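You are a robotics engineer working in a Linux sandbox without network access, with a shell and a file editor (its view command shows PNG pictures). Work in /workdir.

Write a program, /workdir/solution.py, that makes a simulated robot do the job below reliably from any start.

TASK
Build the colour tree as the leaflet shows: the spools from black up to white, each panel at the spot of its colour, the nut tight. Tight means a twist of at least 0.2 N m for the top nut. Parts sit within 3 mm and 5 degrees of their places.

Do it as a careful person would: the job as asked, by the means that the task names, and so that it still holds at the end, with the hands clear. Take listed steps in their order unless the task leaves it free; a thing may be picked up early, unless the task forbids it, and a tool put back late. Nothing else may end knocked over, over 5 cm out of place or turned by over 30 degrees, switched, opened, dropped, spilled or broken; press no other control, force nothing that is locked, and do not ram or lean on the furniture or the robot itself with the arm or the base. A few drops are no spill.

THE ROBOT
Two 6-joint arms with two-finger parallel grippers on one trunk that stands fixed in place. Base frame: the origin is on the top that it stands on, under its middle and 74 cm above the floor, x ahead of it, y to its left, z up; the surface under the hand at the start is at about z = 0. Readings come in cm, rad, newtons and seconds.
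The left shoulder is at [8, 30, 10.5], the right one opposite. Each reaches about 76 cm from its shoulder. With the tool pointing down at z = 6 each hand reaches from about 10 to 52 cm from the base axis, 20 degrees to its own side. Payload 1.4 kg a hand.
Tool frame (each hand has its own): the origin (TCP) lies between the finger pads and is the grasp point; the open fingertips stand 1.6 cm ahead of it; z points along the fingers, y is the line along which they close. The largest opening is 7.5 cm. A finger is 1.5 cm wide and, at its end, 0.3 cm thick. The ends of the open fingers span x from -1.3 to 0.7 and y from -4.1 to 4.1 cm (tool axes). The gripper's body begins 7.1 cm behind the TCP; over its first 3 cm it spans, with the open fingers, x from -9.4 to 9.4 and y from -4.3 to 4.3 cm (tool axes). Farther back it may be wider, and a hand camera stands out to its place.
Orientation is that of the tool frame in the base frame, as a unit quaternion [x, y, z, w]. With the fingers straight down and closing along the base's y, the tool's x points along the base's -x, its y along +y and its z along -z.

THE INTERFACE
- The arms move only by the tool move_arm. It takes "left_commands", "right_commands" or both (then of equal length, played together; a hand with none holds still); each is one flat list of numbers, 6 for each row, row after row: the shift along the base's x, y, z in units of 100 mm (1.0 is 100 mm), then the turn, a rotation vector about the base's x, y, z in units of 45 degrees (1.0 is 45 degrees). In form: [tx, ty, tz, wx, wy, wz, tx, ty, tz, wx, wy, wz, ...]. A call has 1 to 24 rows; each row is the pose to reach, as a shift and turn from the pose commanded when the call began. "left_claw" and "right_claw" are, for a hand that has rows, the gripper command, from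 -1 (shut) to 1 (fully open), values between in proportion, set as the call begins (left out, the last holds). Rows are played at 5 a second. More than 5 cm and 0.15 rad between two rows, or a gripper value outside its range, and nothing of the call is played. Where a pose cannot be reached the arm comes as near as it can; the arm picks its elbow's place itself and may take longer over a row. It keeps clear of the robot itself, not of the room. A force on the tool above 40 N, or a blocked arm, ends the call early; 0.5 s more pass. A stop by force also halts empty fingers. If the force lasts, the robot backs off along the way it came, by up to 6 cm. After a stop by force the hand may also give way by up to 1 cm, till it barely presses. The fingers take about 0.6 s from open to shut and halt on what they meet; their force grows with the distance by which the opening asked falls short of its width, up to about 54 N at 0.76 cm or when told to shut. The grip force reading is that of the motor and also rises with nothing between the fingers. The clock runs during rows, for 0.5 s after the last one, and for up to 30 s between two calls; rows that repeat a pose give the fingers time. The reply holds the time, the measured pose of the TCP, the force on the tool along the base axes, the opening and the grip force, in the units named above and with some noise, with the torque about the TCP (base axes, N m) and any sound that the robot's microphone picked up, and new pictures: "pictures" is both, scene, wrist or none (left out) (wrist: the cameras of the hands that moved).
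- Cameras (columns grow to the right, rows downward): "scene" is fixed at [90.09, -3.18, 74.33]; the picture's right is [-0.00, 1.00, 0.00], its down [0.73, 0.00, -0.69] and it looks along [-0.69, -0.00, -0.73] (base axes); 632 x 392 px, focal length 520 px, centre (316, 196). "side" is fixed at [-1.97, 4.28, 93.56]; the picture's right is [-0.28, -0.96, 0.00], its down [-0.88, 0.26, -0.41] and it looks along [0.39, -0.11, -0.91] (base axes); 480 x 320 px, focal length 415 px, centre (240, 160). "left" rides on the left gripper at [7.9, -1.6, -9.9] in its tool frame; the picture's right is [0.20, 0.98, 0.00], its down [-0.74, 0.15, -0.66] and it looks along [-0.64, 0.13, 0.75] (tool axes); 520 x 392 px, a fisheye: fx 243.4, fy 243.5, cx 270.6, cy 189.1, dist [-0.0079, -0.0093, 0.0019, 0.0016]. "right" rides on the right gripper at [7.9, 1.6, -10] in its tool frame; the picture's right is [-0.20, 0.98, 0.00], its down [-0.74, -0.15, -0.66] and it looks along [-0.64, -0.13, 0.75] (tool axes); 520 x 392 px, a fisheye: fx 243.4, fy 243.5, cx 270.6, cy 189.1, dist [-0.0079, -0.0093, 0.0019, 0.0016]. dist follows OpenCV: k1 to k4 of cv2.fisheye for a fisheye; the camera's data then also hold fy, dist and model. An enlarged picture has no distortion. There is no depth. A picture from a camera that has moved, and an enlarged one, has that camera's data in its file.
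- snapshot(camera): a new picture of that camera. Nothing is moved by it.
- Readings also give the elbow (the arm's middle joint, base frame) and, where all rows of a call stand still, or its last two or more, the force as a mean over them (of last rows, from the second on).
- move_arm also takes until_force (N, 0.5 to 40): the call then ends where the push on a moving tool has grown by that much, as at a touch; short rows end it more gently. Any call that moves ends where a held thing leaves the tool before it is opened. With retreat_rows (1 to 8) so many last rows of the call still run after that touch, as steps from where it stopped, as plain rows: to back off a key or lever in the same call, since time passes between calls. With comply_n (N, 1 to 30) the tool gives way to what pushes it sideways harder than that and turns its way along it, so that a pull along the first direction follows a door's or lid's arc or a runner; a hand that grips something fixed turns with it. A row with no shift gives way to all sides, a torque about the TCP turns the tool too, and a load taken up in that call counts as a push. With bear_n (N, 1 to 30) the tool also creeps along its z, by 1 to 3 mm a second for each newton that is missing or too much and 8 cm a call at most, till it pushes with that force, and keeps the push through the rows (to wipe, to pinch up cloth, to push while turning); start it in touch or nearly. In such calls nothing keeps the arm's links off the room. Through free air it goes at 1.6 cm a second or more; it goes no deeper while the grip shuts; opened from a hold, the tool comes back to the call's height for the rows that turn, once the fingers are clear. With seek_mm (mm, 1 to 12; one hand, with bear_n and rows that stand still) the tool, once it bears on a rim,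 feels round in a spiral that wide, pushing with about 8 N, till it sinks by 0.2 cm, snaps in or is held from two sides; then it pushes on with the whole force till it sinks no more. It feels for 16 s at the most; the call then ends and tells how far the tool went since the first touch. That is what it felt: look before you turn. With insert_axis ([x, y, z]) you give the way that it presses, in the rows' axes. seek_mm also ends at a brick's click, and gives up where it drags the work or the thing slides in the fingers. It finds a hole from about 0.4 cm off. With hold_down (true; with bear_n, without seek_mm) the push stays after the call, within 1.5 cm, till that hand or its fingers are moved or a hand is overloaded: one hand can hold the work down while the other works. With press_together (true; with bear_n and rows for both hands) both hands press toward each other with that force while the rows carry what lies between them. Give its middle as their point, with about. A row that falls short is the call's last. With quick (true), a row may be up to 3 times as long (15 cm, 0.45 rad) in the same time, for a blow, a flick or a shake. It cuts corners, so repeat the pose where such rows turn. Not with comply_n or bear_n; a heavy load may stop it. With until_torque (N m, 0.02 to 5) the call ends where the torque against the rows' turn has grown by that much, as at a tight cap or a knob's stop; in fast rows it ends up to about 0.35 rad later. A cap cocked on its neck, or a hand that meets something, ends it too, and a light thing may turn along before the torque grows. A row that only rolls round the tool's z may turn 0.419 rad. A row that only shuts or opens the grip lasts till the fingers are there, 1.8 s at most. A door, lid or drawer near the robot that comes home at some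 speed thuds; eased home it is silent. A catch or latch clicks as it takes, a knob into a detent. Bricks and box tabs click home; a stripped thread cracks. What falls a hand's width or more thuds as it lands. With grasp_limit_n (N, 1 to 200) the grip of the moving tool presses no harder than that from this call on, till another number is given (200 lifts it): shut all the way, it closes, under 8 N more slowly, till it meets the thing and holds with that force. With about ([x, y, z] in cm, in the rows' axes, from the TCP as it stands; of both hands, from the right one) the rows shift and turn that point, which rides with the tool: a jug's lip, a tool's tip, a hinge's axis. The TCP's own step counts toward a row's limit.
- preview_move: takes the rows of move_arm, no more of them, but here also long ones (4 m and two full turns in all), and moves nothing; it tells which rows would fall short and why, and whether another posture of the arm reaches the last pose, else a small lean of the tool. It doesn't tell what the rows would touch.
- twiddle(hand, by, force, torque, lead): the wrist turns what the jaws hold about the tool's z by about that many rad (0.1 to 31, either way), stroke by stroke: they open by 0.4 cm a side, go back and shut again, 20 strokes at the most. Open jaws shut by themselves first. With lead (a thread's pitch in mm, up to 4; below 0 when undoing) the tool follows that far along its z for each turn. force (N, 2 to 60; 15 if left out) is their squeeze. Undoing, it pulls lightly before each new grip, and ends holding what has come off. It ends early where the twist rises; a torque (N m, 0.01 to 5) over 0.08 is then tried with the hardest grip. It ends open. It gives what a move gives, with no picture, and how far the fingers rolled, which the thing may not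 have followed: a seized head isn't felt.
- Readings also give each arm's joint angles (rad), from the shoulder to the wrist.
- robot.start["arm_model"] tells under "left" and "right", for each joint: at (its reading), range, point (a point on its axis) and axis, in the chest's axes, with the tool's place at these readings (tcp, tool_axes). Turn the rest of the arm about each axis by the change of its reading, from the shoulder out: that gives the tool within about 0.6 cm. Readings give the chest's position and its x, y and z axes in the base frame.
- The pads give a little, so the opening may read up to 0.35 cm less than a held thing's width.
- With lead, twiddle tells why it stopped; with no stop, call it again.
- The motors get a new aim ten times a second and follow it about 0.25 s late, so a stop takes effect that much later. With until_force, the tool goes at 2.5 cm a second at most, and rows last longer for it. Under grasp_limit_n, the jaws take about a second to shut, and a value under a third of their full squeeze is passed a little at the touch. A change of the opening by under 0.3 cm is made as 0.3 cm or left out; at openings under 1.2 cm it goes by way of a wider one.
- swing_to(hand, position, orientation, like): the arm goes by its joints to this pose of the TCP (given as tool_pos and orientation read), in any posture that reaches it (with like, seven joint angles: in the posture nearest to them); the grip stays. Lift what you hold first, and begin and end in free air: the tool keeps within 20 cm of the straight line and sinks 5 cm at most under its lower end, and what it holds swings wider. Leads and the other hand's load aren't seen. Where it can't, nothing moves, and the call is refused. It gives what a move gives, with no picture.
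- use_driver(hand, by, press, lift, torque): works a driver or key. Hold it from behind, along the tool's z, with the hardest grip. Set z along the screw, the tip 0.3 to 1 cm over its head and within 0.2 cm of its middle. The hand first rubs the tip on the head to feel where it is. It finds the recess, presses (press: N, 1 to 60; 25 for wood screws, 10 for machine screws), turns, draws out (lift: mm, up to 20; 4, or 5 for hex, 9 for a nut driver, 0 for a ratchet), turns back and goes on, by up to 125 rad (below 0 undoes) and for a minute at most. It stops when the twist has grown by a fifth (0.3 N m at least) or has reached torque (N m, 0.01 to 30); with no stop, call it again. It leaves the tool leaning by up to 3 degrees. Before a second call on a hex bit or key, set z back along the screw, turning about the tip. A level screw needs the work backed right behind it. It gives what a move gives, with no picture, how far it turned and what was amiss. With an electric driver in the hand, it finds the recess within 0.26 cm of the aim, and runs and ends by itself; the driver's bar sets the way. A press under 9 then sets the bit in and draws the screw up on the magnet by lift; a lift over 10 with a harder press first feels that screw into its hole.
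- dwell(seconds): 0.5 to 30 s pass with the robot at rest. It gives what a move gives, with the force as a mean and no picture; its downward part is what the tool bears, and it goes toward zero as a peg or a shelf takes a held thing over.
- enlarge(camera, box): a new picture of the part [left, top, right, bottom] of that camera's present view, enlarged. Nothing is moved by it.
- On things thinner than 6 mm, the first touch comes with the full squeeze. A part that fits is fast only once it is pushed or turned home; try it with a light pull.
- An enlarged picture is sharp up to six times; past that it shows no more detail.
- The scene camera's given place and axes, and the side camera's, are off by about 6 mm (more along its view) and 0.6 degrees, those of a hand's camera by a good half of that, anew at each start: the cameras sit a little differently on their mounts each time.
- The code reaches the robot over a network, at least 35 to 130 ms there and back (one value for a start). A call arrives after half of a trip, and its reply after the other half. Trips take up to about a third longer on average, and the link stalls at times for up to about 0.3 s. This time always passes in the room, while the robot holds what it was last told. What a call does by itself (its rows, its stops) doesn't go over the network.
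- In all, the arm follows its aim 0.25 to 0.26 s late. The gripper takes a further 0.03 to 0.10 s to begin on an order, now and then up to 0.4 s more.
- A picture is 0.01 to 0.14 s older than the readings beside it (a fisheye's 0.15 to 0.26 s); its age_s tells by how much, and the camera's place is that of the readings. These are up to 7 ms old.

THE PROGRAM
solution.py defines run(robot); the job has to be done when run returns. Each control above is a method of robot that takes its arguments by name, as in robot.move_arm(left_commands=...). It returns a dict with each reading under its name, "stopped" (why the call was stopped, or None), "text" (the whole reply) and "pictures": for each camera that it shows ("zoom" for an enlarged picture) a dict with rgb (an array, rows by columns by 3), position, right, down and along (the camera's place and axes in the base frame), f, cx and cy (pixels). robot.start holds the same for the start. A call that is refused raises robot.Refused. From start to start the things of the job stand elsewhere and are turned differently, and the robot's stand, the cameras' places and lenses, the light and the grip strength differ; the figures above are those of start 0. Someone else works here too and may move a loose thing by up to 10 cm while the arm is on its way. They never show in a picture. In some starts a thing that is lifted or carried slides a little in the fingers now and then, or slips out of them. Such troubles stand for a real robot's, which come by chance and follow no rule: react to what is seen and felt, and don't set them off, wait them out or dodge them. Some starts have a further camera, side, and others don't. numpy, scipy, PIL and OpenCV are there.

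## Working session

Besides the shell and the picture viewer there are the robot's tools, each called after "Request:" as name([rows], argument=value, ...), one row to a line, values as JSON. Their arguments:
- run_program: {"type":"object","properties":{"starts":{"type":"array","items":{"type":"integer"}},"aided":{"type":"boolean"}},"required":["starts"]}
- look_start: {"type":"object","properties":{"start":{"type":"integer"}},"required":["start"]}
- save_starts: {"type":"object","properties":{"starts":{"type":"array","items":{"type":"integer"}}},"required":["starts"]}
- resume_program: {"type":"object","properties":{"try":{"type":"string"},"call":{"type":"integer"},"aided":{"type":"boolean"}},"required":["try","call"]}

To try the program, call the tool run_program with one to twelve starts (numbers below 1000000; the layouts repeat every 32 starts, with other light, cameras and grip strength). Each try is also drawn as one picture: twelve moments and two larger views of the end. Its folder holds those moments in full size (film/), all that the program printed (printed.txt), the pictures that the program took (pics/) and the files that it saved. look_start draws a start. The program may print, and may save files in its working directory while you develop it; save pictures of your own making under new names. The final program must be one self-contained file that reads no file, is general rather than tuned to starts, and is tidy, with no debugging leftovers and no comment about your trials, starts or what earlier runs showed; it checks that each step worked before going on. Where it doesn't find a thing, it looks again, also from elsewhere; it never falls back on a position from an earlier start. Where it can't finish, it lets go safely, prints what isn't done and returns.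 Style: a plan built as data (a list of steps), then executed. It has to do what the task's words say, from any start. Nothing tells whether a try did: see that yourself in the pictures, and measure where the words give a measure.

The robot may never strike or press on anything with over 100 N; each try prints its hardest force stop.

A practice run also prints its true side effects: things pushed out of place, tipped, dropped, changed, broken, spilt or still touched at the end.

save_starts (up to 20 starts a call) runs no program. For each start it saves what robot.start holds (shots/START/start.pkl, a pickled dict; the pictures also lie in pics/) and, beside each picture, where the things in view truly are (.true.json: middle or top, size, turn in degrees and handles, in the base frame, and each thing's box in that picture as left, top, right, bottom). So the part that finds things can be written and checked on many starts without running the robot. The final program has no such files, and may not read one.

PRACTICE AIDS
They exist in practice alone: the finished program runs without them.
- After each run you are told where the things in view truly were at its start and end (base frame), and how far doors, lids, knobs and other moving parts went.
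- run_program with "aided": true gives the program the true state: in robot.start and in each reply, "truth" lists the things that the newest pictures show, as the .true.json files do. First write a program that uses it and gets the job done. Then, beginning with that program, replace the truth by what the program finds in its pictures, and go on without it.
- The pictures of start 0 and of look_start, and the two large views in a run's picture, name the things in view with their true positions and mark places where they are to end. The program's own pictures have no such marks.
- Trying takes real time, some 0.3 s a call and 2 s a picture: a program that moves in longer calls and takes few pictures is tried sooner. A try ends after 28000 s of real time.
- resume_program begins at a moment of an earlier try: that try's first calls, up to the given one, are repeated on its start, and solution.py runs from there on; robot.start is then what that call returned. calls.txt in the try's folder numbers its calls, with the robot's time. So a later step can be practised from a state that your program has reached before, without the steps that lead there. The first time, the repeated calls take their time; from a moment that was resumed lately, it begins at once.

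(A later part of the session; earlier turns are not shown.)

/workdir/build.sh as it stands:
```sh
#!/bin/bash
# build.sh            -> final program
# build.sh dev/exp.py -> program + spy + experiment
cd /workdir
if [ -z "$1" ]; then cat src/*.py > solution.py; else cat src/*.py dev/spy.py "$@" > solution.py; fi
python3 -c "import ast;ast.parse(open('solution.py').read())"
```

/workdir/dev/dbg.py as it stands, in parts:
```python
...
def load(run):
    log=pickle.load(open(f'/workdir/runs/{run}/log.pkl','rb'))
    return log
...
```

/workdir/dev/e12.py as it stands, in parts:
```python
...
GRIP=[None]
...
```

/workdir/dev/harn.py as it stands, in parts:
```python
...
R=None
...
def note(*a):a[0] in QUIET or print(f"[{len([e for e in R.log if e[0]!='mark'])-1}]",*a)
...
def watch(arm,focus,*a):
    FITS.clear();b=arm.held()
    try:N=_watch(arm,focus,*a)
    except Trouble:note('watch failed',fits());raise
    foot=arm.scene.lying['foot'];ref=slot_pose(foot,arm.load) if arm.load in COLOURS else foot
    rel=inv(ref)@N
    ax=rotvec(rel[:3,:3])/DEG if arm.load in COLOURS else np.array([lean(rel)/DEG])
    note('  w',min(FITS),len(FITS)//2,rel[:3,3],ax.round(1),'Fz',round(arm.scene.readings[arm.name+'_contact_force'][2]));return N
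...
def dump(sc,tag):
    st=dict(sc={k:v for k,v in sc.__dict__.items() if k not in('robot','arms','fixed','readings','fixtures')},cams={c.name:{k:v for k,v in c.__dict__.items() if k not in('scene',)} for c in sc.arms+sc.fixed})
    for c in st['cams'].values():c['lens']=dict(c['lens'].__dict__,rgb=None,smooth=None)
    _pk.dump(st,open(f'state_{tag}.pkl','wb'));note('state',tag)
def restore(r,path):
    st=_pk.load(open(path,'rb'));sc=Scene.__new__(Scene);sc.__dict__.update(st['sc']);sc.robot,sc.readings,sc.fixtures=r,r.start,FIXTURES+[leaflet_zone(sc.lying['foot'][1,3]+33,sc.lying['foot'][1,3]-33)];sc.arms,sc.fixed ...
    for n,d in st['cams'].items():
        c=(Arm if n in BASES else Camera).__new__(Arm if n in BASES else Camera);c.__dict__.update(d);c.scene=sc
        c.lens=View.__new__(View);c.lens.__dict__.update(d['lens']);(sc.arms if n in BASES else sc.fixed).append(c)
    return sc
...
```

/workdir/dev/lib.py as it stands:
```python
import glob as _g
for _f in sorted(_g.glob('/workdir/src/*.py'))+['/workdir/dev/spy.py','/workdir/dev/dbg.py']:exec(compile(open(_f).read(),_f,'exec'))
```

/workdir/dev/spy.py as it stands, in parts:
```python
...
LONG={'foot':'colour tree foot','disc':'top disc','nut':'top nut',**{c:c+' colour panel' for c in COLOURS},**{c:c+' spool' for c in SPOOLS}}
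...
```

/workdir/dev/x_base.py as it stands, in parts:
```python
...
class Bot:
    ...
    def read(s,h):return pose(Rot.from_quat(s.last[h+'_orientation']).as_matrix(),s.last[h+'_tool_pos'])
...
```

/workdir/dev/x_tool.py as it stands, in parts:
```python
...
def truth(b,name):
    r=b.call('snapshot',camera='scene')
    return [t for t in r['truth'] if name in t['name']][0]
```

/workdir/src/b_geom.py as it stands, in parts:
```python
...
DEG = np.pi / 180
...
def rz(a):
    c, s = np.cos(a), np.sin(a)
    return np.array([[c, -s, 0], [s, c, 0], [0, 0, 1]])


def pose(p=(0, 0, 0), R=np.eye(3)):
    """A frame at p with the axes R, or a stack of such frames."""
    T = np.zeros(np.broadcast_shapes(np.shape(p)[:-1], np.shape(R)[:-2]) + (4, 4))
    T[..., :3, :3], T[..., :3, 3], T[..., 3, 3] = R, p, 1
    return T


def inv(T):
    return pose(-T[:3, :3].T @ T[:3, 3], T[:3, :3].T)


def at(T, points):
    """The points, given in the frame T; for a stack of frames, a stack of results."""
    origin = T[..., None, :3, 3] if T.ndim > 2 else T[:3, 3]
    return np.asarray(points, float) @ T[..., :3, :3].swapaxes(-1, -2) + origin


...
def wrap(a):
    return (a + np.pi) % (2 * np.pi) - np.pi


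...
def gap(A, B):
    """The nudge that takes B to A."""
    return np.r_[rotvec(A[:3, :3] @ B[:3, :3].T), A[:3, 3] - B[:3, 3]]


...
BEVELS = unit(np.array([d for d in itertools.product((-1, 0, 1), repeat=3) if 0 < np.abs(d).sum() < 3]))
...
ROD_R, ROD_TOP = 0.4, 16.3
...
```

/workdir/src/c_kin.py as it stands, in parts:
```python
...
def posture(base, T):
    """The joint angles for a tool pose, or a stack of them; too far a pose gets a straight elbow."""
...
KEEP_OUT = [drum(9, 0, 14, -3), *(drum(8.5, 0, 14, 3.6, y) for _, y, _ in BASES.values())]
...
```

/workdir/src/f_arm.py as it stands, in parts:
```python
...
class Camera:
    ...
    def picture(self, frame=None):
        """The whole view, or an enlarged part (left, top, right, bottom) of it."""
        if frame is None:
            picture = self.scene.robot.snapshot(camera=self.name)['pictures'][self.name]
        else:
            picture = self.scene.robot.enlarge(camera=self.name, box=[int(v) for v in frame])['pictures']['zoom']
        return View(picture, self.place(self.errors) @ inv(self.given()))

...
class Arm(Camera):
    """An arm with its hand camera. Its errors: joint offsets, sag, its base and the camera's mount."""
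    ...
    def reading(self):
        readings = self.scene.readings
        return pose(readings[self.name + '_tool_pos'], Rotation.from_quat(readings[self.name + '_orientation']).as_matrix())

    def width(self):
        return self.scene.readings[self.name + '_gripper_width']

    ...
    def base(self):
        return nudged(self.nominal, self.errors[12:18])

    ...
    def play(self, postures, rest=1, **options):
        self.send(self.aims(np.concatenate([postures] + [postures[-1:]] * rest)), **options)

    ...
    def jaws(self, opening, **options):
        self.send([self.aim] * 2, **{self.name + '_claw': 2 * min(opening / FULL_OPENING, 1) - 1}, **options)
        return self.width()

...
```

Request:
resume_program(try="024_start32", call=365, aided=true)

```text
start 32: the program ran to its end; ended at 454 s after 67 calls; force stops 0; side effects: ct nut is still touched; picture: runs/025_start32/film.png
truly, at the start (base frame, cm): colour tree foot middle [40.0, -3.3, 8.2], turned 161.0 degrees; black spool middle [8.1, -11.7, 1.2], turned -48.0 degrees; dark grey spool middle [21.2, 2.6, 1.2], turned 59.0 degrees; middle grey spool middle [30.2, -26.7, 1.2], turned -100.0 degrees; light grey spool middle [15.1, -3.5, 1.2], turned 4.0 degrees; white spool middle [16.7, 9.6, 1.2], turned -3.0 degrees; red colour panel middle [43.7, -25.5, 7.4], turned 11.0 degrees; orange colour panel middle [44.5, 19.7, 7.4], turned -33.0 degrees; yellow colour panel middle [44.9, -31.6, 7.4], turned 11.0 degrees; green colour panel middle [42.5, -19.5, 7.4], turned 11.0 degrees; blue colour panel middle [41.1, 14.5, 7.4], turned -33.0 degrees; purple colour panel middle [47.9, 25.1, 7.3], turned -33.0 degrees; top disc middle [25.2, 18.5, 0.4], turned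 -100.0 degrees; top nut middle [27.9, -36.2, 0.9], turned -19.0 degrees; slotted stand middle [43.3, 20.2, 1.1], turned -33.0 degrees; slotted stand middle [42.5, -26.0, 1.1], turned 11.0 degrees
truly, at the end (base frame, cm): colour tree foot middle [40.0, -3.3, 8.2], turned 161.0 degrees; black spool middle [40.0, -3.3, 3.8], turned 176.0 degrees; dark grey spool middle [40.0, -3.2, 6.2], turned 9.0 degrees; middle grey spool middle [40.0, -3.3, 8.5], turned -31.0 degrees; light grey spool middle [40.0, -3.3, 10.9], turned -114.0 degrees; white spool middle [40.1, -3.3, 13.3], turned -91.0 degrees; red colour panel middle [43.7, -25.5, 7.4], turned 11.0 degrees; orange colour panel middle [44.5, 19.7, 7.4], turned -33.0 degrees; yellow colour panel middle [44.9, -31.6, 7.4], turned 11.0 degrees; green colour panel middle [42.5, -19.5, 7.4], turned 11.0 degrees; blue colour panel middle [41.1, 14.5, 7.4], turned -33.0 degrees; purple colour panel middle [47.9, 25.1, 7.3], turned -33.0 degrees; top disc middle [40.1, -3.3, 14.9], turned -151.0 degrees; top nut middle [40.0, -3.3, 16.8], turned 13.0 degrees; leaflet middle [64.9, -8.3, 13.3], turned -89.0 degrees; slotted stand middle [42.5, -26.0, 1.1], turned 11.0 degrees
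.02, 0.01] w 4.03 rel [ 0.06 -0.07 16.06]
[28] back nut [40.0, -3.3, 16.9] -167.0 0 foot [40.0, -3.3] 161.0 0 F [-4.8, -1.4, -3.0] M [-0.01, 0.02, -0.05] w 4.03 rel [-0.23 -0.12 16.05]
lead [-0.    0.    0.01 -0.13  0.02  0.13] [ 0.06  0.3  -0.8   0.98 -0.19 -0.54]
[33] shut nut [40.0, -3.3, 16.9] -167.0 0 foot [40.0, -3.3] 161.0 0 F [3.8, 2.0, 4.0] M [-0.09, 0.06, -0.04] w 2.64 rel [ 0.11  0.01 16.09]
[35] s2 nut [40.0, -3.3, 16.9] 169.0 0 foot [40.0, -3.3] 161.0 0 F [1.5, 0.5, 5.0] M [-0.08, -0.19, 0.05] w 2.53 rel [ 0.12 -0.1  15.98]
[37] s2 nut [40.0, -3.3, 16.8] 136.0 0 foot [40.0, -3.3] 161.0 0 F [-2.9, -1.1, -0.2] M [-0.2, -0.09, 0.08] w 2.53 rel [-0.01 -0.05 15.94]
[39] s2 nut [40.0, -3.3, 16.8] 103.0 0 foot [40.0, -3.3] 161.0 0 F [-3.1, -2.0, 1.0] M [-0.19, 0.05, 0.11] w 2.53 rel [-0.03  0.01 15.96]
lead [ 0.01  0.01 -0.02 -0.01  0.01 -0.08] [-0.02  0.41 -0.53  0.77  0.13  1.6 ]
[43]   w 0.59/336 1 [ 0.03  0.02 16.  ] [0.] Fz 1
[44] open nut [40.0, -3.3, 16.8] 103.0 0 foot [40.0, -3.3] 161.0 0 F [-3.3, -3.2, -1.5] M [0.0, -0.04, 0.03] w 4.03 rel [-0.11 -0.05 15.98]
[45] back nut [40.0, -3.3, 16.8] 103.0 0 foot [40.0, -3.3] 161.0 0 F [-4.1, -1.1, -3.0] M [-0.04, -0.03, -0.05] w 4.03 rel [-0.09 -0.06 15.99]
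lead [ 0.01  0.01  0.01 -0.05 -0.   -0.  ] [-0.2   0.46 -0.62  0.79 -0.71 -0.66]
[48] shut nut [40.0, -3.3, 16.8] 103.0 0 foot [40.0, -3.3] 161.0 0 F [-4.5, -1.4, 0.5] M [-0.01, -0.07, -0.06] w 2.64 rel [-0.03  0.13 15.9 ]
[50] s3 nut [40.0, -3.3, 16.8] 79.0 0 foot [40.0, -3.3] 161.0 0 F [1.2, 0.8, 3.6] M [-0.09, -0.19, 0.08] w 2.53 rel [ 0.07 -0.09 15.84]
[52] s3 nut [40.0, -3.3, 16.8] 46.0 0 foot [40.0, -3.3] 161.0 0 F [-1.8, -0.8, 0.0] M [-0.21, -0.12, 0.06] w 2.53 rel [-0.05 -0.07 15.81]
[54] s3 nut [40.0, -3.3, 16.8] 13.0 0 foot [40.0, -3.3] 161.0 0 F [-0.9, -2.3, -0.1] M [-0.17, 0.03, 0.08] w 2.53 rel [-0.04 -0.01 15.82]
lead [ 0.01  0.   -0.02 -0.02 -0.01  0.04] [-0.07  0.3  -0.63  0.84  0.    1.42]
[58]   w 0.60/332 1 [ 0.04  0.02 15.98] [0.] Fz 0
[59] open nut [40.0, -3.3, 16.8] 13.0 0 foot [40.0, -3.3] 161.0 0 F [-2.8, -4.1, -2.5] M [0.01, -0.04, 0.03] w 4.03 rel [-0.08 -0.11 15.95]
[60] back nut [40.0, -3.3, 16.8] 13.0 0 foot [40.0, -3.3] 161.0 0 F [-4.6, -0.8, -2.0] M [0.0, -0.02, -0.01] w 4.03 rel [-0.23 -0.13 15.97]
lead [ 0.   -0.    0.01  0.09  0.03  0.1 ] [-0.06  0.21 -0.5   0.28 -0.16 -0.47]
[67] shut nut [40.0, -3.3, 16.8] 13.0 0 foot [40.0, -3.3] 161.0 0 F [-3.0, -0.8, 0.4] M [-0.01, 0.0, -0.08] w 2.64 rel [ 0.01 -0.01 16.06]
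```

```bash
cd /workdir; cat > dev/e13.py <<'E'
exec(open('/workdir/dev/e12.py').read().split('def main')[0])
def main(r):
    sc=restore(r,'/workdir/runs/024_start32/state_on_tip.pkl');arm=sc.arms[1];foot=sc.lying['foot'];n='nut';GRIP[0]=arm.grip
    mid,half=sc.mid,sc.half;hold=inv(arm.grip);z=16.1
    def place(a,z):return foot@pose(z*Z,rz(mid+a))
    tip=at(foot,(ROD_TOP+.5)*Z+1.2*BEVELS)
    def arc(a,b,z,**k):
        q=posture(arm.base(),np.array([place(x,z)@hold for x in np.linspace(a,b,int(abs(a-b)/.11)+2)[1:]]))
        arm.play(q,**k)
    def short(tag):
        sc.fixed[0].picture((0,0,632,392)) if 0 else arm.picture();rd=sc.readings;t=R.truth['top nut'];f=R.truth['colour tree foot']
        note(tag,t['yaw'],f['yaw'],'Mz',rd['right_torque'][2],'lag',(gap(arm.reading(),arm.aim)[2]/DEG).round(1),'w',arm.width(),'G',rd['right_gripper_force'])
    last=None
    for k in range(34):
        arc(half,-half,z-.1);z-=.031
        if k%4==3:z=watch(arm,tip,sc.fixed)[2,3]
        if z<15.6 or k<2:
            short(f's{k}');y=R.truth['top nut']['yaw']
            if last is not None and abs(wrap((y-last)*DEG))<10*DEG:break
            last=y
        arm.jaws(4.0);arc(-half,half,z);arm.jaws(0,grasp_limit_n=15)
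    z=watch(arm,tip,sc.fixed)[2,3];arm.jaws(4.0);arc(-half,half,z);sc.z=z;arm.grip=inv(hold);dump(sc,'seated')
E
./build.sh dev/harn.py dev/e13.py; head -30 runs/025_start32/printed.txt | cut -c1-170 | head -14
```

```text
lead [ 0.   -0.02 -0.    0.28  0.06 -0.04] [-0.02 -0.3   0.65 -1.2   0.23 -0.04]
[2] s0 nut [40.0, -3.3, 16.9] -9.0 0 foot [40.0, -3.3] 161.0 0 F [0.9, 0.6, 5.0] M [-0.15, -0.11, 0.06] w 2.53 rel [ 0.14 -0.12 16.06]
[4] s0 nut [40.0, -3.3, 16.9] -43.0 0 foot [40.0, -3.3] 161.0 0 F [-2.2, -0.9, -1.6] M [-0.23, -0.07, 0.05] w 2.53 rel [ 0.01 -0.07 16.04]
[6] s0 nut [40.0, -3.3, 16.9] -76.0 0 foot [40.0, -3.3] 161.0 0 F [-2.3, -1.0, -1.5] M [-0.21, 0.06, 0.09] w 2.53 rel [ 0.08 -0.08 16.03]
lead [ 0.    0.   -0.02  0.05 -0.1  -0.08] [-0.07  0.22 -0.18  0.47  0.41  1.42]
[10]   w 0.58/340 1 [ 0.04  0.02 16.07] [0.1] Fz -2
[11] open nut [40.0, -3.3, 16.9] -76.0 0 foot [40.0, -3.3] 161.0 0 F [0.4, 0.3, 1.6] M [0.02, -0.02, 0.03] w 4.03 rel [ 0.02 -0.01 16.04]
[12] back nut [40.0, -3.3, 16.9] -76.0 0 foot [40.0, -3.3] 161.0 0 F [-2.8, -1.4, -2.8] M [0.01, -0.02, -0.01] w 4.03 rel [-0.17 -0.1  16.06]
lead [-0.    0.    0.01 -0.18 -0.01  0.1 ] [ 0.05  0.08 -0.4   0.73 -0.18 -0.38]
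[16] shut nut [40.0, -3.3, 16.9] -76.0 0 foot [40.0, -3.3] 161.0 0 F [2.5, 0.9, 4.5] M [-0.07, 0.05, -0.01] w 2.62 rel [ 0.12 -0.   16.27]
[18] s1 nut [40.0, -3.3, 16.9] -100.0 0 foot [40.0, -3.3] 161.0 0 F [-0.6, -0.2, 3.9] M [-0.13, -0.18, 0.07] w 2.53 rel [ 0.11 -0.08 16.14]
[20] s1 nut [40.0, -3.3, 16.9] -134.0 0 foot [40.0, -3.3] 161.0 0 F [-2.4, -2.2, 0.5] M [-0.1, -0.16, 0.08] w 2.53 rel [ 0.01 -0.02 16.07]
[22] s1 nut [40.0, -3.3, 16.9] -167.0 0 foot [40.0, -3.3] 161.0 0 F [-2.3, -1.5, -0.3] M [-0.18, 0.02, 0.07] w 2.53 rel [ 0.02  0.   16.08]
lead [ 0.    0.   -0.02  0.03 -0.01 -0.16] [ 0.02  0.49 -0.44  0.65  0.32  1.35]
```

Request:
resume_program(try="024_start32", call=365, aided=true)

```text
start 32: the program ran to its end; ended at 674 s after 139 calls; force stops 0; side effects: none; picture: runs/026_start32/film.png
truly, at the start (base frame, cm): colour tree foot middle [40.0, -3.3, 8.2], turned 161.0 degrees; black spool middle [8.1, -11.7, 1.2], turned -48.0 degrees; dark grey spool middle [21.2, 2.6, 1.2], turned 59.0 degrees; middle grey spool middle [30.2, -26.7, 1.2], turned -100.0 degrees; light grey spool middle [15.1, -3.5, 1.2], turned 4.0 degrees; white spool middle [16.7, 9.6, 1.2], turned -3.0 degrees; red colour panel middle [43.7, -25.5, 7.4], turned 11.0 degrees; orange colour panel middle [44.5, 19.7, 7.4], turned -33.0 degrees; yellow colour panel middle [44.9, -31.6, 7.4], turned 11.0 degrees; green colour panel middle [42.5, -19.5, 7.4], turned 11.0 degrees; blue colour panel middle [41.1, 14.5, 7.4], turned -33.0 degrees; purple colour panel middle [47.9, 25.1, 7.3], turned -33.0 degrees; top disc middle [25.2, 18.5, 0.4], turned -100.0 degrees; top nut middle [27.9, -36.2, 0.9], turned -19.0 degrees; slotted stand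 middle [43.3, 20.2, 1.1], turned -33.0 degrees; slotted stand middle [42.5, -26.0, 1.1], turned 11.0 degrees
truly, at the end (base frame, cm): colour tree foot middle [40.0, -3.3, 8.2], turned 161.0 degrees; black spool middle [40.0, -3.3, 3.8], turned 176.0 degrees; dark grey spool middle [40.0, -3.2, 6.2], turned 9.0 degrees; middle grey spool middle [40.0, -3.3, 8.6], turned -31.0 degrees; light grey spool middle [40.0, -3.3, 11.0], turned -114.0 degrees; white spool middle [40.1, -3.3, 13.3], turned -91.0 degrees; red colour panel middle [43.7, -25.5, 7.4], turned 11.0 degrees; orange colour panel middle [44.5, 19.7, 7.4], turned -33.0 degrees; yellow colour panel middle [44.9, -31.6, 7.4], turned 11.0 degrees; green colour panel middle [42.5, -19.5, 7.4], turned 11.0 degrees; blue colour panel middle [41.1, 14.5, 7.4], turned -33.0 degrees; purple colour panel middle [47.9, 25.1, 7.3], turned -33.0 degrees; top disc middle [40.1, -3.3, 14.9], turned -151.0 degrees; top nut middle [40.0, -3.3, 16.2], turned 16.0 degrees; leaflet middle [64.9, -8.3, 13.3], turned -89.0 degrees; slotted stand middle [42.5, -26.0, 1.1], turned 11.0 degrees
[2] s0 -77.0 161.0 Mz 0.04 lag 1.2 w 2.53 G 20.8
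[7] s1 -167.0 161.0 Mz 0.09 lag 1.3 w 2.55 G 9.8
[19]   w 0.60/340 1 [ 0.06  0.02 15.99] [0.1] Fz 0
[39]   w 0.60/336 1 [ 0.02  0.02 15.84] [0.1] Fz 1
[59]   w 0.60/336 1 [ 0.04  0.02 15.73] [0.1] Fz 0
[79]   w 0.59/335 1 [ 0.05  0.02 15.57] [0.2] Fz 0
[80] s15 13.0 161.0 Mz 0.05 lag 1.0 w 2.55 G 13.8
[85] s16 -77.0 161.0 Mz 0.06 lag 0.9 w 2.55 G 14.3
[90] s17 -167.0 161.0 Mz 0.05 lag 1.0 w 2.55 G 9.6
[95] s18 103.0 161.0 Mz 0.1 lag 1.2 w 2.55 G 12.4
[103]   w 0.60/332 1 [ 0.05  0.02 15.45] [0.1] Fz 1
[104] s19 13.0 161.0 Mz 0.09 lag 1.0 w 2.55 G 12.9
[109] s20 -77.0 161.0 Mz 0.1 lag 1.4 w 2.57 G 14.3
[114] s21 -167.0 161.0 Mz 0.09 lag 1.0 w 2.55 G 12.4
[119] s22 103.0 161.0 Mz 0.07 lag 0.9 w 2.55 G 12.9
[127]   w 0.62/332 1 [ 0.05  0.03 15.34] [0.1] Fz 0
[128] s23 18.0 161.0 Mz 0.3 lag 1.9 w 2.6 G 16.4
[133] s24 16.0 161.0 Mz 0.3 lag 1.1 w 2.57 G 12.2
[137]   w 0.64/336 1 [ 0.01  0.02 15.32] [0.2] Fz 0
[139] state seated
```

```bash
cd /workdir; cat > dev/e13.py <<'E'
exec(open('/workdir/dev/e12.py').read().split('def main')[0])
def main(r):
    sc=restore(r,'/workdir/runs/026_start32/state_seated.pkl');arm=sc.arms[1];foot=sc.lying['foot'];n='nut';GRIP[0]=arm.grip
    mid,half=sc.mid,sc.half;hold=inv(arm.grip);z=sc.z
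    def place(a,z):return foot@pose(z*Z,rz(mid+a))
    def arc(a,b,z,**k):
        q=posture(arm.base(),np.array([place(x,z)@hold for x in np.linspace(a,b,int(abs(a-b)/.11)+2)[1:]]))
        arm.play(q,**k)
    def short():
        arm.picture();rd=sc.readings;t=R.truth['top nut'];f=R.truth['colour tree foot']
        return f"{t['yaw']:.0f}/{f['yaw']:.0f} {rd['right_torque'][2]}"+(' SND' if 'sound' in rd['text'] else '')
    for g in (0,25,35,200):
        if g:arm.jaws(0,grasp_limit_n=g)
        o=[];A=np.linspace(half,-half*.6,7)
        for a,b in zip(A,A[1:]):arc(a,b,z);o.append(short())
        note(g,sc.readings['right_gripper_force'],' | '.join(o),sc.readings['right_contact_force'])
        arm.jaws(4.0);arc(A[-1],half,z)
    print(sc.readings['text'][-300:])
E
./build.sh dev/harn.py dev/e13.py
```

```text
(no output)
```

Request:
resume_program(try="026_start32", call=504, aided=true)

```text
start 32: the program ran to its end; ended at 738 s after 59 calls; force stops 0; side effects: none; picture: runs/027_start32/film.png
truly, at the start (base frame, cm): colour tree foot middle [40.0, -3.3, 8.2], turned 161.0 degrees; black spool middle [8.1, -11.7, 1.2], turned -48.0 degrees; dark grey spool middle [21.2, 2.6, 1.2], turned 59.0 degrees; middle grey spool middle [30.2, -26.7, 1.2], turned -100.0 degrees; light grey spool middle [15.1, -3.5, 1.2], turned 4.0 degrees; white spool middle [16.7, 9.6, 1.2], turned -3.0 degrees; red colour panel middle [43.7, -25.5, 7.4], turned 11.0 degrees; orange colour panel middle [44.5, 19.7, 7.4], turned -33.0 degrees; yellow colour panel middle [44.9, -31.6, 7.4], turned 11.0 degrees; green colour panel middle [42.5, -19.5, 7.4], turned 11.0 degrees; blue colour panel middle [41.1, 14.5, 7.4], turned -33.0 degrees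; purple colour panel middle [47.9, 25.1, 7.3], turned -33.0 degrees; top disc middle [25.2, 18.5, 0.4], turned -100.0 degrees; top nut middle [27.9, -36.2, 0.9], turned -19.0 degrees; slotted stand middle [43.3, 20.2, 1.1], turned -33.0 degrees; slotted stand middle [42.5, -26.0, 1.1], turned 11.0 degrees
truly, at the end (base frame, cm): colour tree foot middle [40.0, -3.3, 8.2], turned 161.0 degrees; black spool middle [40.0, -3.3, 3.8], turned 176.0 degrees; dark grey spool middle [40.0, -3.2, 6.2], turned 9.0 degrees; middle grey spool middle [40.0, -3.3, 8.6], turned -31.0 degrees; light grey spool middle [40.0, -3.3, 11.0], turned -114.0 degrees; white spool middle [40.1, -3.3, 13.3], turned -91.0 degrees; red colour panel middle [43.7, -25.5, 7.4], turned 11.0 degrees; orange colour panel middle [44.5, 19.7, 7.4], turned -33.0 degrees; yellow colour panel middle [44.9, -31.6, 7.4], turned 11.0 degrees; green colour panel middle [42.5, -19.5, 7.4], turned 11.0 degrees; blue colour panel middle [41.1, 14.5, 7.4], turned -33.0 degrees; purple colour panel middle [47.9, 25.1, 7.3], turned -33.0 degrees; top disc middle [40.1, -3.3, 14.9], turned -151.0 degrees; top nut middle [40.0, -3.3, 16.2], turned -8.0 degrees; leaflet middle [64.9, -8.3, 13.3], turned -89.0 degrees; slotted stand middle [42.5, -26.0, 1.1], turned 11.0 degrees
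[12] 0 0.0 16/161 0.0 | 16/161 0.01 | 16/161 0.03 | 16/161 0.02 | 16/161 0.07 | 16/161 0.0 [-2.7, -2.8, -2.6]
[27] 25 27.3 13/161 0.44 | 8/161 0.36 | 7/161 0.2 | 7/161 0.03 | 7/161 0.45 | 7/161 0.29 [-1.5, -3.7, 0.3]
[42] 35 33.1 7/161 0.01 | 7/161 0.5 | 6/161 0.26 | 6/161 0.04 | 6/161 0.61 | 4/161 0.35 [-0.6, -2.7, -0.1]
[57] 200 53.9 4/161 -0.06 | 1/161 0.7 | -7/161 0.81 | -7/161 0.46 | -7/161 0.08 | -8/161 0.76 [-0.5, -4.1, -0.7]
th: 4.0
right_gripper_force: 0.1
right_joint angles: [0.504, 0.414, 0.0, 1.159, 1.218, 0.993, -0.88]
right_elbow: [17.0, -23.91, 34.7]
right joints allow a turn about the tool's z of: [3.142, -1.047]
chest position: [-0.01, 0.01, 10.49]
chest axes: [[1.0, 0.0, 0.0], [0.0, 1.0, 0.0], [0.0, 0.0, 1.0]]
```

```bash
cd /workdir
for f in m10 m11 m12 m13 m15; do echo "#### $f"; cat dev/$f.py; done; ls /tmp/alb*; ls runs/008_start0
```

```text
#### m10
exec(open('dev/lib.py').read())
data=pickle.load(open('/tmp/cal2.pkl','rb'));start=pickle.load(open('shots/0/start.pkl','rb'))
XS=[];L=[]
for (s,h),D in data.items():
    sc=Scene(Stub(start));arm=sc.arms[h=='right'];arm.mount=D[0]['mount'];S=arm.SPREAD
    def solve(use):
        x=np.zeros(len(S))
        for it in range(3):
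            A=[];b=[]
            for d in use:
                arm.reading=lambda:d['reading'];arm.errors=x;foot=d['foot']
                H=arm.slopes(foot);g=gap(arm.place(x)@inv(d['C'])@foot,foot)
                W=np.linalg.cholesky(np.linalg.inv(d['cov']+doubt(foot,*arm.WOBBLE,pivot=d['C'][:3,3]))).T
                A.append(W@H);b.append(W@g)
            A=np.concatenate(A);b=np.concatenate(b);x=x+np.linalg.solve(A.T@A+np.diag(S**-2),A.T@b-x/S**2)
        return x,np.sqrt(np.mean(b**2))
    x,chi=solve(D);XS.append(x);E=[]
    for k,d in enumerate(D):
        y,_=solve(D[:k]+D[k+1:]);arm.reading=lambda:d['reading'];arm.errors=y
        t=arm.tool();g=gap(d['C']@inv(arm.place(y))@t,t);E.append([norm(g[:3])/DEG,norm(g[3:])])
    L+=E;print(s,h,round(chi,2),'LOO',np.array(E).T.round(2).tolist())
XS=np.array(XS);sc_=np.r_[[1/DEG]*15,1,1,1,[1/DEG]*3,1,1,1]
print('mean',XS.mean(0)*sc_);print('std',XS.std(0)*sc_);print(np.sqrt(np.mean(np.square(L),0)))
for k,x in zip(data,XS):print(k,(x*sc_)[:18],data[k][0]['foot'][:3,3])
#### m11
exec(open('dev/lib.py').read())
data=pickle.load(open('/tmp/cal2.pkl','rb'));start=pickle.load(open('shots/0/start.pkl','rb'))
names='o0 o1 o2 o3 o4 o5 f0 f1 f2 f3 f4 f5 brx bry brz bx by bz mrx mry mrz mx my mz L0x L0y L0ry L0rx l1 l2 l3 s0 s1 s2 s3 s4 s5 c0 c1 c2 c3 c4 c5'.split()
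sets=[]
for (s,h),D in data.items():
    sc=Scene(Stub(start));arm=sc.arms[h=='right'];arm.mount=D[0]['mount'];S=arm.SPREAD.copy();S[15:17]=3
    x=np.zeros(24)
    for it in range(3):
        A=[];b=[];G=[];WW=[]
        for d in D:
            arm.reading=lambda:d['reading'];arm.errors=x;foot=d['foot']
            H=arm.slopes(foot);g=gap(arm.place(x)@inv(d['C'])@foot,foot)+H@x
            W=np.linalg.cholesky(np.linalg.inv(d['cov']+doubt(foot,*arm.WOBBLE,pivot=d['C'][:3,3]))).T
            q=arm.joints();F=chain(arm.base(),q);tr=lambda v:np.r_[0,0,0,-v];ro=lambda a,p:-np.r_[a,np.cross(a,foot[:3,3]-p)]
            E=[tr(F[0][:3,0]),tr(F[0][:3,1]),ro(F[0][:3,1],F[0][:3,3]-10*Z),ro(F[0][:3,0],F[0][:3,3]),tr(F[1][:3,2]),tr(F[2][:3,2]),tr(F[3][:3,2])]
            H=np.c_[H,np.array(E).T,H[:,:6]*np.sin(q),H[:,:6]*np.cos(q)]
            A.append(W@H);b.append(W@g);t=arm.tool();L=np.eye(6);L[3:,:3]=-np.cross(np.eye(3),t[:3,3]-foot[:3,3]).T*-1;WW.append(L@np.linalg.inv(W))
        a=np.concatenate(A)[:,:24];x=np.linalg.solve(a.T@a+np.diag(S**-2),a.T@np.concatenate(b))
    sets.append((A,b,WW))
unitv=np.array([DEG if n[0] in 'ofsc' or 'r' in n else 1 for n in names])
mu=np.zeros(len(names));sd=np.r_[S,[1e-6]*19]
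for it in range(300):
    M=[];V=[]
    for A,b,_ in sets:
        a=np.concatenate(A);y=np.concatenate(b);C=np.linalg.inv(a.T@a+np.diag(sd**-2));M.append(C@(a.T@y+mu/sd**2));V.append(np.diag(C))
    M=np.array(M);free=np.array([n in("f1","f2","f3","f4","f5","bry","bz","o1") for n in names]);mu=M.mean(0)*free;sd=np.sqrt(((M-mu)**2+V).mean(0))
print(' '.join(f'{n}:{m:.2f}/{s:.2f}' for n,m,s in zip(names,mu/unitv,sd/unitv)))
def loo(mu,sd):
    E=[];ll=0
    for A,b,WW in sets:
        a=np.concatenate(A);y=np.concatenate(b)-a@mu;K=a*sd**2@a.T+np.eye(len(y));ll-=.5*(y@np.linalg.solve(K,y)+np.linalg.slogdet(K)[1])
        for k in range(len(A)):
            a=np.concatenate(A[:k]+A[k+1:]);y=np.concatenate(b[:k]+b[k+1:]);x=np.linalg.solve(a.T@a+np.diag(sd**-2),a.T@y+mu/sd**2);e=WW[k]@(b[k]-A[k]@x);E.append([norm(e[:3])/DEG,norm(e[3:])])
    return np.sqrt(np.mean(np.square(E),0)),round(ll,1)
print('EM',loo(mu,sd))
s2=sd.copy();s2[24:]=1e-6;m2=mu.copy();m2[24:]=0;print('no extra',loo(m2,s2))
print('now',loo(0*mu,np.r_[Arm.SPREAD,[1e-6]*19]))
print(np.corrcoef(M[:,[1,2,3,15,24]].T)[2],np.corrcoef(M[:,[0,4,5,16,25]].T)[3])
#### m12
exec(open('dev/lib.py').read())
subsets=dict(all=lambda c,k:k in('whole','calib','scan'),wc=lambda c,k:k in('whole','calib'),fixed=lambda c,k:k=='whole',hands=lambda c,k:k in('calib','scan'))
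for s in (0,2,5,6,8,10,13,15):
    W,alb=pickle.load(open(f'/tmp/alb{s}.pkl','rb'));t=time.time()
    SV=[(c,k,Survey(View(p,fix),arms)) for c,k,p,fix,arms in alb if k in('whole','calib','scan')]
    if 'foot' in sys.argv:
        o=[]
        for c,k,v in SV:
            if k=='calib':continue
            pk=peaks(*sweep([v],foot_template(),60),2);g=gap(pk[0][1],W['foot'])
            o.append(f"{c[:2]}{pk[0][0]:.2f}{'' if norm(g[3:])<1.5 and abs(g[2])<.1 else '!'}")
        print(s,' '.join(o),round(time.time()-t,1));continue
    for sub in sys.argv[2:]:
        sv=[v for c,k,v in SV if subsets[sub](c,k)];o=[]
        for n in (RADIUS if 'round' in sys.argv else COLOURS):
            pk=peaks(*(sweep(sv,round_template(n)) if n in RADIUS else sweep(sv,standing_template(n),48)),8)
            d=[norm(T[:2,3]-W[n][:2,3]) for _,T in pk];own=[i for i,x in enumerate(d) if x<1.5]
            if n in RADIUS:
                false=[sc for sc,T in pk if min(norm(T[:2,3]-W[m][:2,3]) for m in RADIUS)>1.5]
                o.append(f"{n[:3]} {pk[own[0]][0] if own else 0:.2f}{'' if own and own[0]==0 else '!'}/{false[0]:.2f}")
            else:o.append(f"{n[:3]} {pk[0][0]:.2f}/{pk[1][0]:.2f} {d[0]:.1f} {gap(pk[0][1],W[n])[2]/DEG:.0f}")
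        print(s,sub[:3],' | '.join(o),round(time.time()-t,1))
#### m13
exec(open('dev/lib.py').read())
subsets=dict(all=lambda c,k:k in('whole','calib','scan'),wc=lambda c,k:k in('whole','calib'),fixed=lambda c,k:k=='whole',hands=lambda c,k:k in('calib','scan'))
for s in (0,2,5,6,8,10,13,15):
    W,alb=pickle.load(open(f'/tmp/alb{s}.pkl','rb'));t=time.time()
    sv=[Survey(View(p,fix),arms) for c,k,p,fix,arms in alb if subsets[sys.argv[2]](c,k)];o=[]
    for n in (RADIUS if 'round' in sys.argv else COLOURS):
        pk=sweep(sv,round_template(n)) if n in RADIUS else sweep(sv,standing_template(n),48,4);R=[]
        for sc,T in pk:
            i,j=np.rint((T[:2,3]-PLACES[0,0])/GRID).astype(int);z=HEIGHT.get(n,8.1)
            vs=[v.view for v in sorted(sv,key=lambda v:-v.level(z)[1][i,j]/norm(v.view.eye-T[:3,3]))[:5] if v.level(z)[1][i,j]>0]
            if n in COLOURS:T=shifted(T,.6*Z);cov=doubt(T,[.5,.5,.15],np.array([2,1,6])*DEG,axes=T[:3,:3].T) if 0 else doubt(T,np.array([[.5],[.5],[.15]]),np.array([[2],[1],[6]])*DEG,axes=T[:3,:3].T)
            else:cov=doubt(T,np.array([[.4],[.4],[.1]]),.01)
            f=polish(vs,model_of(n),T,T,cov,[],(6,4,3));g=gap(f.T,W[n])
            d=norm(at(f.T,[2,0,6.75])-at(W[n],[2,0,6.75])) if n in COLOURS else norm(g[3:])
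            good=d<1.2 and (n in RADIUS or abs(g[2])<.3);other=n in RADIUS and min(norm(T[:2,3]-W[m][:2,3]) for m in RADIUS)<1.5
            R.append((good,other,sc,f.support,d,g[2]/DEG))
        a=max([r for r in R if r[0]],key=lambda r:r[3],default=(0,)*6);b=max([r for r in R if not r[0] and not r[1]],key=lambda r:r[2]+r[3],default=(0,)*6)
        o.append(f"{n[:3]} {a[2]:.2f}+{a[3]:.2f}/{b[2]:.2f}+{b[3]:.2f}"+(f" {a[4]:.1f} {a[5]:.0f}" if n in COLOURS else ''))
    print(s,'|'.join(o).replace('0.','.'),round(time.time()-t))
#### m15
exec(open('dev/lib.py').read())
r=Recs('/tmp/rp')
recs=[x for x in r.r if x['name'] in SPOOLS and len(x['views'])>2]
def prof(c,cz,b,dr=0,dh=0):
    for n in SPOOLS:
        R=RADIUS0[n]+dr;RADIUS[n]=R;h=2.4+dh
        PROFILE[n]=[(b,0),(R-c,0),(R,cz),(R,h-cz),(R-c,h),(b,h)]
RADIUS0=dict(RADIUS)
V=[r.views(x) for x in recs]
for P in [(0.1,0.1,0.6),(0.08,0.08,0.6),(0.12,0.12,0.6),(0.1,0.1,0.55),(0.1,0.1,0.65),(0.1,0.1,.6,.02),(0.1,0.1,.6,-.02)]:
    prof(*P);sup=[];D=[]
    for x,v in zip(recs,V):
        f=fit(v,model_of(x['name']),x['prior'],x['cov'],[]);sup.append(f.support);D.append(np.r_[(inv(v[0].T)@f.T)[:3,3],(inv(v[0].T)@f.T)[1:3,2]/DEG])
    print(P,np.mean(sup).round(3),np.std(D[6:13],0),np.std(D[:5],0))
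prof(.1,.1,.6);ims=[]
for k in (10,11,19):
    x=recs[k];f=fit(V[k],model_of(x['name']),x['prior'],x['cov'],[]);ims.append(draw(V[k][1],model_of(x['name']),f.T))
sheet(ims,'/tmp/a.png')
/tmp/alb0.pkl
/tmp/alb10.pkl
/tmp/alb13.pkl
/tmp/alb15.pkl
/tmp/alb2.pkl
/tmp/alb5.pkl
/tmp/alb6.pkl
/tmp/alb8.pkl
calls.txt
film
film.png
log.pkl
pics
printed.txt
solution.py
```

```bash
cd /workdir; export OMP_NUM_THREADS=1 OPENBLAS_NUM_THREADS=1; cat > /tmp/t.py <<'E'
exec(open('dev/lib.py').read())
import collections
sz=collections.defaultdict(set)
for s in range(16):
    th={}
    for f in glob.glob(f'shots/{s}/pics/*.true.json'):
        for t in json.load(open(f))['things']:th[t['name']+(str(round(t['centre'][1]/10)) if 'stand' in t['name'] else '')]=t
    for n,t in th.items():
        if n in LONG.values():sz[n].add(tuple(t['size']))
    P=np.array([t['centre'] for n,t in th.items() if n in LONG.values()]);Rr=np.array([t['centre'] for n,t in th.items() if 'spool' in n or 'top' in n])
    print(s,'all',P[:,:2].min(0),P[:,:2].max(0),'round',Rr[:,:2].min(0),Rr[:,:2].max(0),[(n,t['centre'][:2],t['foot_top_z'][1]) for n,t in th.items() if n not in LONG.values() and 'stand' not in n], os.path.exists(f'shots/{s}/pics/000_side.png') if (os:=__import__('os')) else 0)
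for n,v in sz.items():print(n,list(v)[:4])
for run in('023_start32','011_start0'):
    log=load(run);print([(k.get('grasp_limit_n'),r['left_gripper_width' if 'left_claw' in k else 'right_gripper_width']) for n,k,r in log if n=='move_arm' and 'grasp_limit_n' in k])
E
python3 /tmp/t.py
```

```text
0 all [  8.1 -36.2] [47.9 25.1] round [  8.1 -36.2] [30.2 18.5] [] True
1 all [ 18.6 -17.8] [45.9 46.1] round [ 18.6 -17.4] [38.  26.3] [] True
2 all [ 12.2 -13.1] [41.9 50.5] round [ 12.2 -13.1] [30.9 48.2] [('leaflet', [59.8, 12.2], 26.5)] True
3 all [ 13.5 -27.7] [49.3 50.3] round [ 13.5 -27.7] [49.3 50.3] [] True
4 all [ 14.7 -23.5] [43.7 38.7] round [ 14.7 -23.5] [28.6 33.5] [] True
5 all [  7.7 -22.5] [48.6 49.1] round [  7.7 -22.5] [29.4 48.4] [('leaflet', [64.9, 21.7], 26.5)] True
6 all [  5.5 -49.2] [45.7 27.5] round [  5.5 -49.2] [45.7 12.8] [] True
7 all [ 18.9 -31. ] [47.7 46.6] round [ 18.9 -31. ] [34.8 38.6] [] True
8 all [  9.8 -60.9] [46.4  0. ] round [  9.8 -57.3] [25.  -3.2] [] True
9 all [ 14.7 -22.4] [47.4 45.1] round [ 14.7 -22.4] [38.  45.1] [] True
10 all [ 11.  -36.9] [39.7 28. ] round [ 11.  -32.9] [26.5 20.9] [] True
11 all [  6.5 -17.9] [48.  45.1] round [  6.5 -11.6] [44.2 45.1] [('paint pot', [68.0, -38.0], 10.0)] True
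12 all [ 13.  -10.4] [42.6 62.5] round [ 13.  -10.4] [31.2 62.5] [('leaflet', [59.6, 15.2], 26.5)] True
13 all [ 10.8 -10.3] [45.5 52.9] round [10.8 -8.8] [37.6 49.9] [] True
14 all [ 11.8 -40.2] [46.5 35.1] round [ 11.8 -40.2] [30.2 35.1] [] True
15 all [ 10.6 -17.5] [44.8 51.1] round [ 10.6 -17.5] [27.6 51.1] [('paint pot', [68.0, -28.0], 10.0)] True
colour tree foot [(16.0, 16.0, 16.3)]
black spool [(3.8, 3.6, 2.4)]
dark grey spool [(3.6, 3.4, 2.4)]
middle grey spool [(3.3, 3.1, 2.4)]
light grey spool [(3.0, 2.9, 2.4)]
white spool [(2.8, 2.7, 2.4)]
red colour panel [(7.5, 0.5, 13.5)]
orange colour panel [(7.5, 0.5, 13.5)]
yellow colour panel [(7.5, 0.5, 13.5)]
green colour panel [(7.5, 0.5, 13.5)]
blue colour panel [(7.5, 0.5, 13.5)]
purple colour panel [(7.5, 0.5, 13.5)]
top disc [(5.6, 5.6, 0.8)]
top nut [(2.8, 2.8, 1.7)]
[(25, 3.7), (25, 3.43), (25, 3.21), (25, 2.95), (25, 2.64), (25, 5.48), (25, 2.53)]
[(200, 0.42), (200, 0.42), (200, 0.42)]
```

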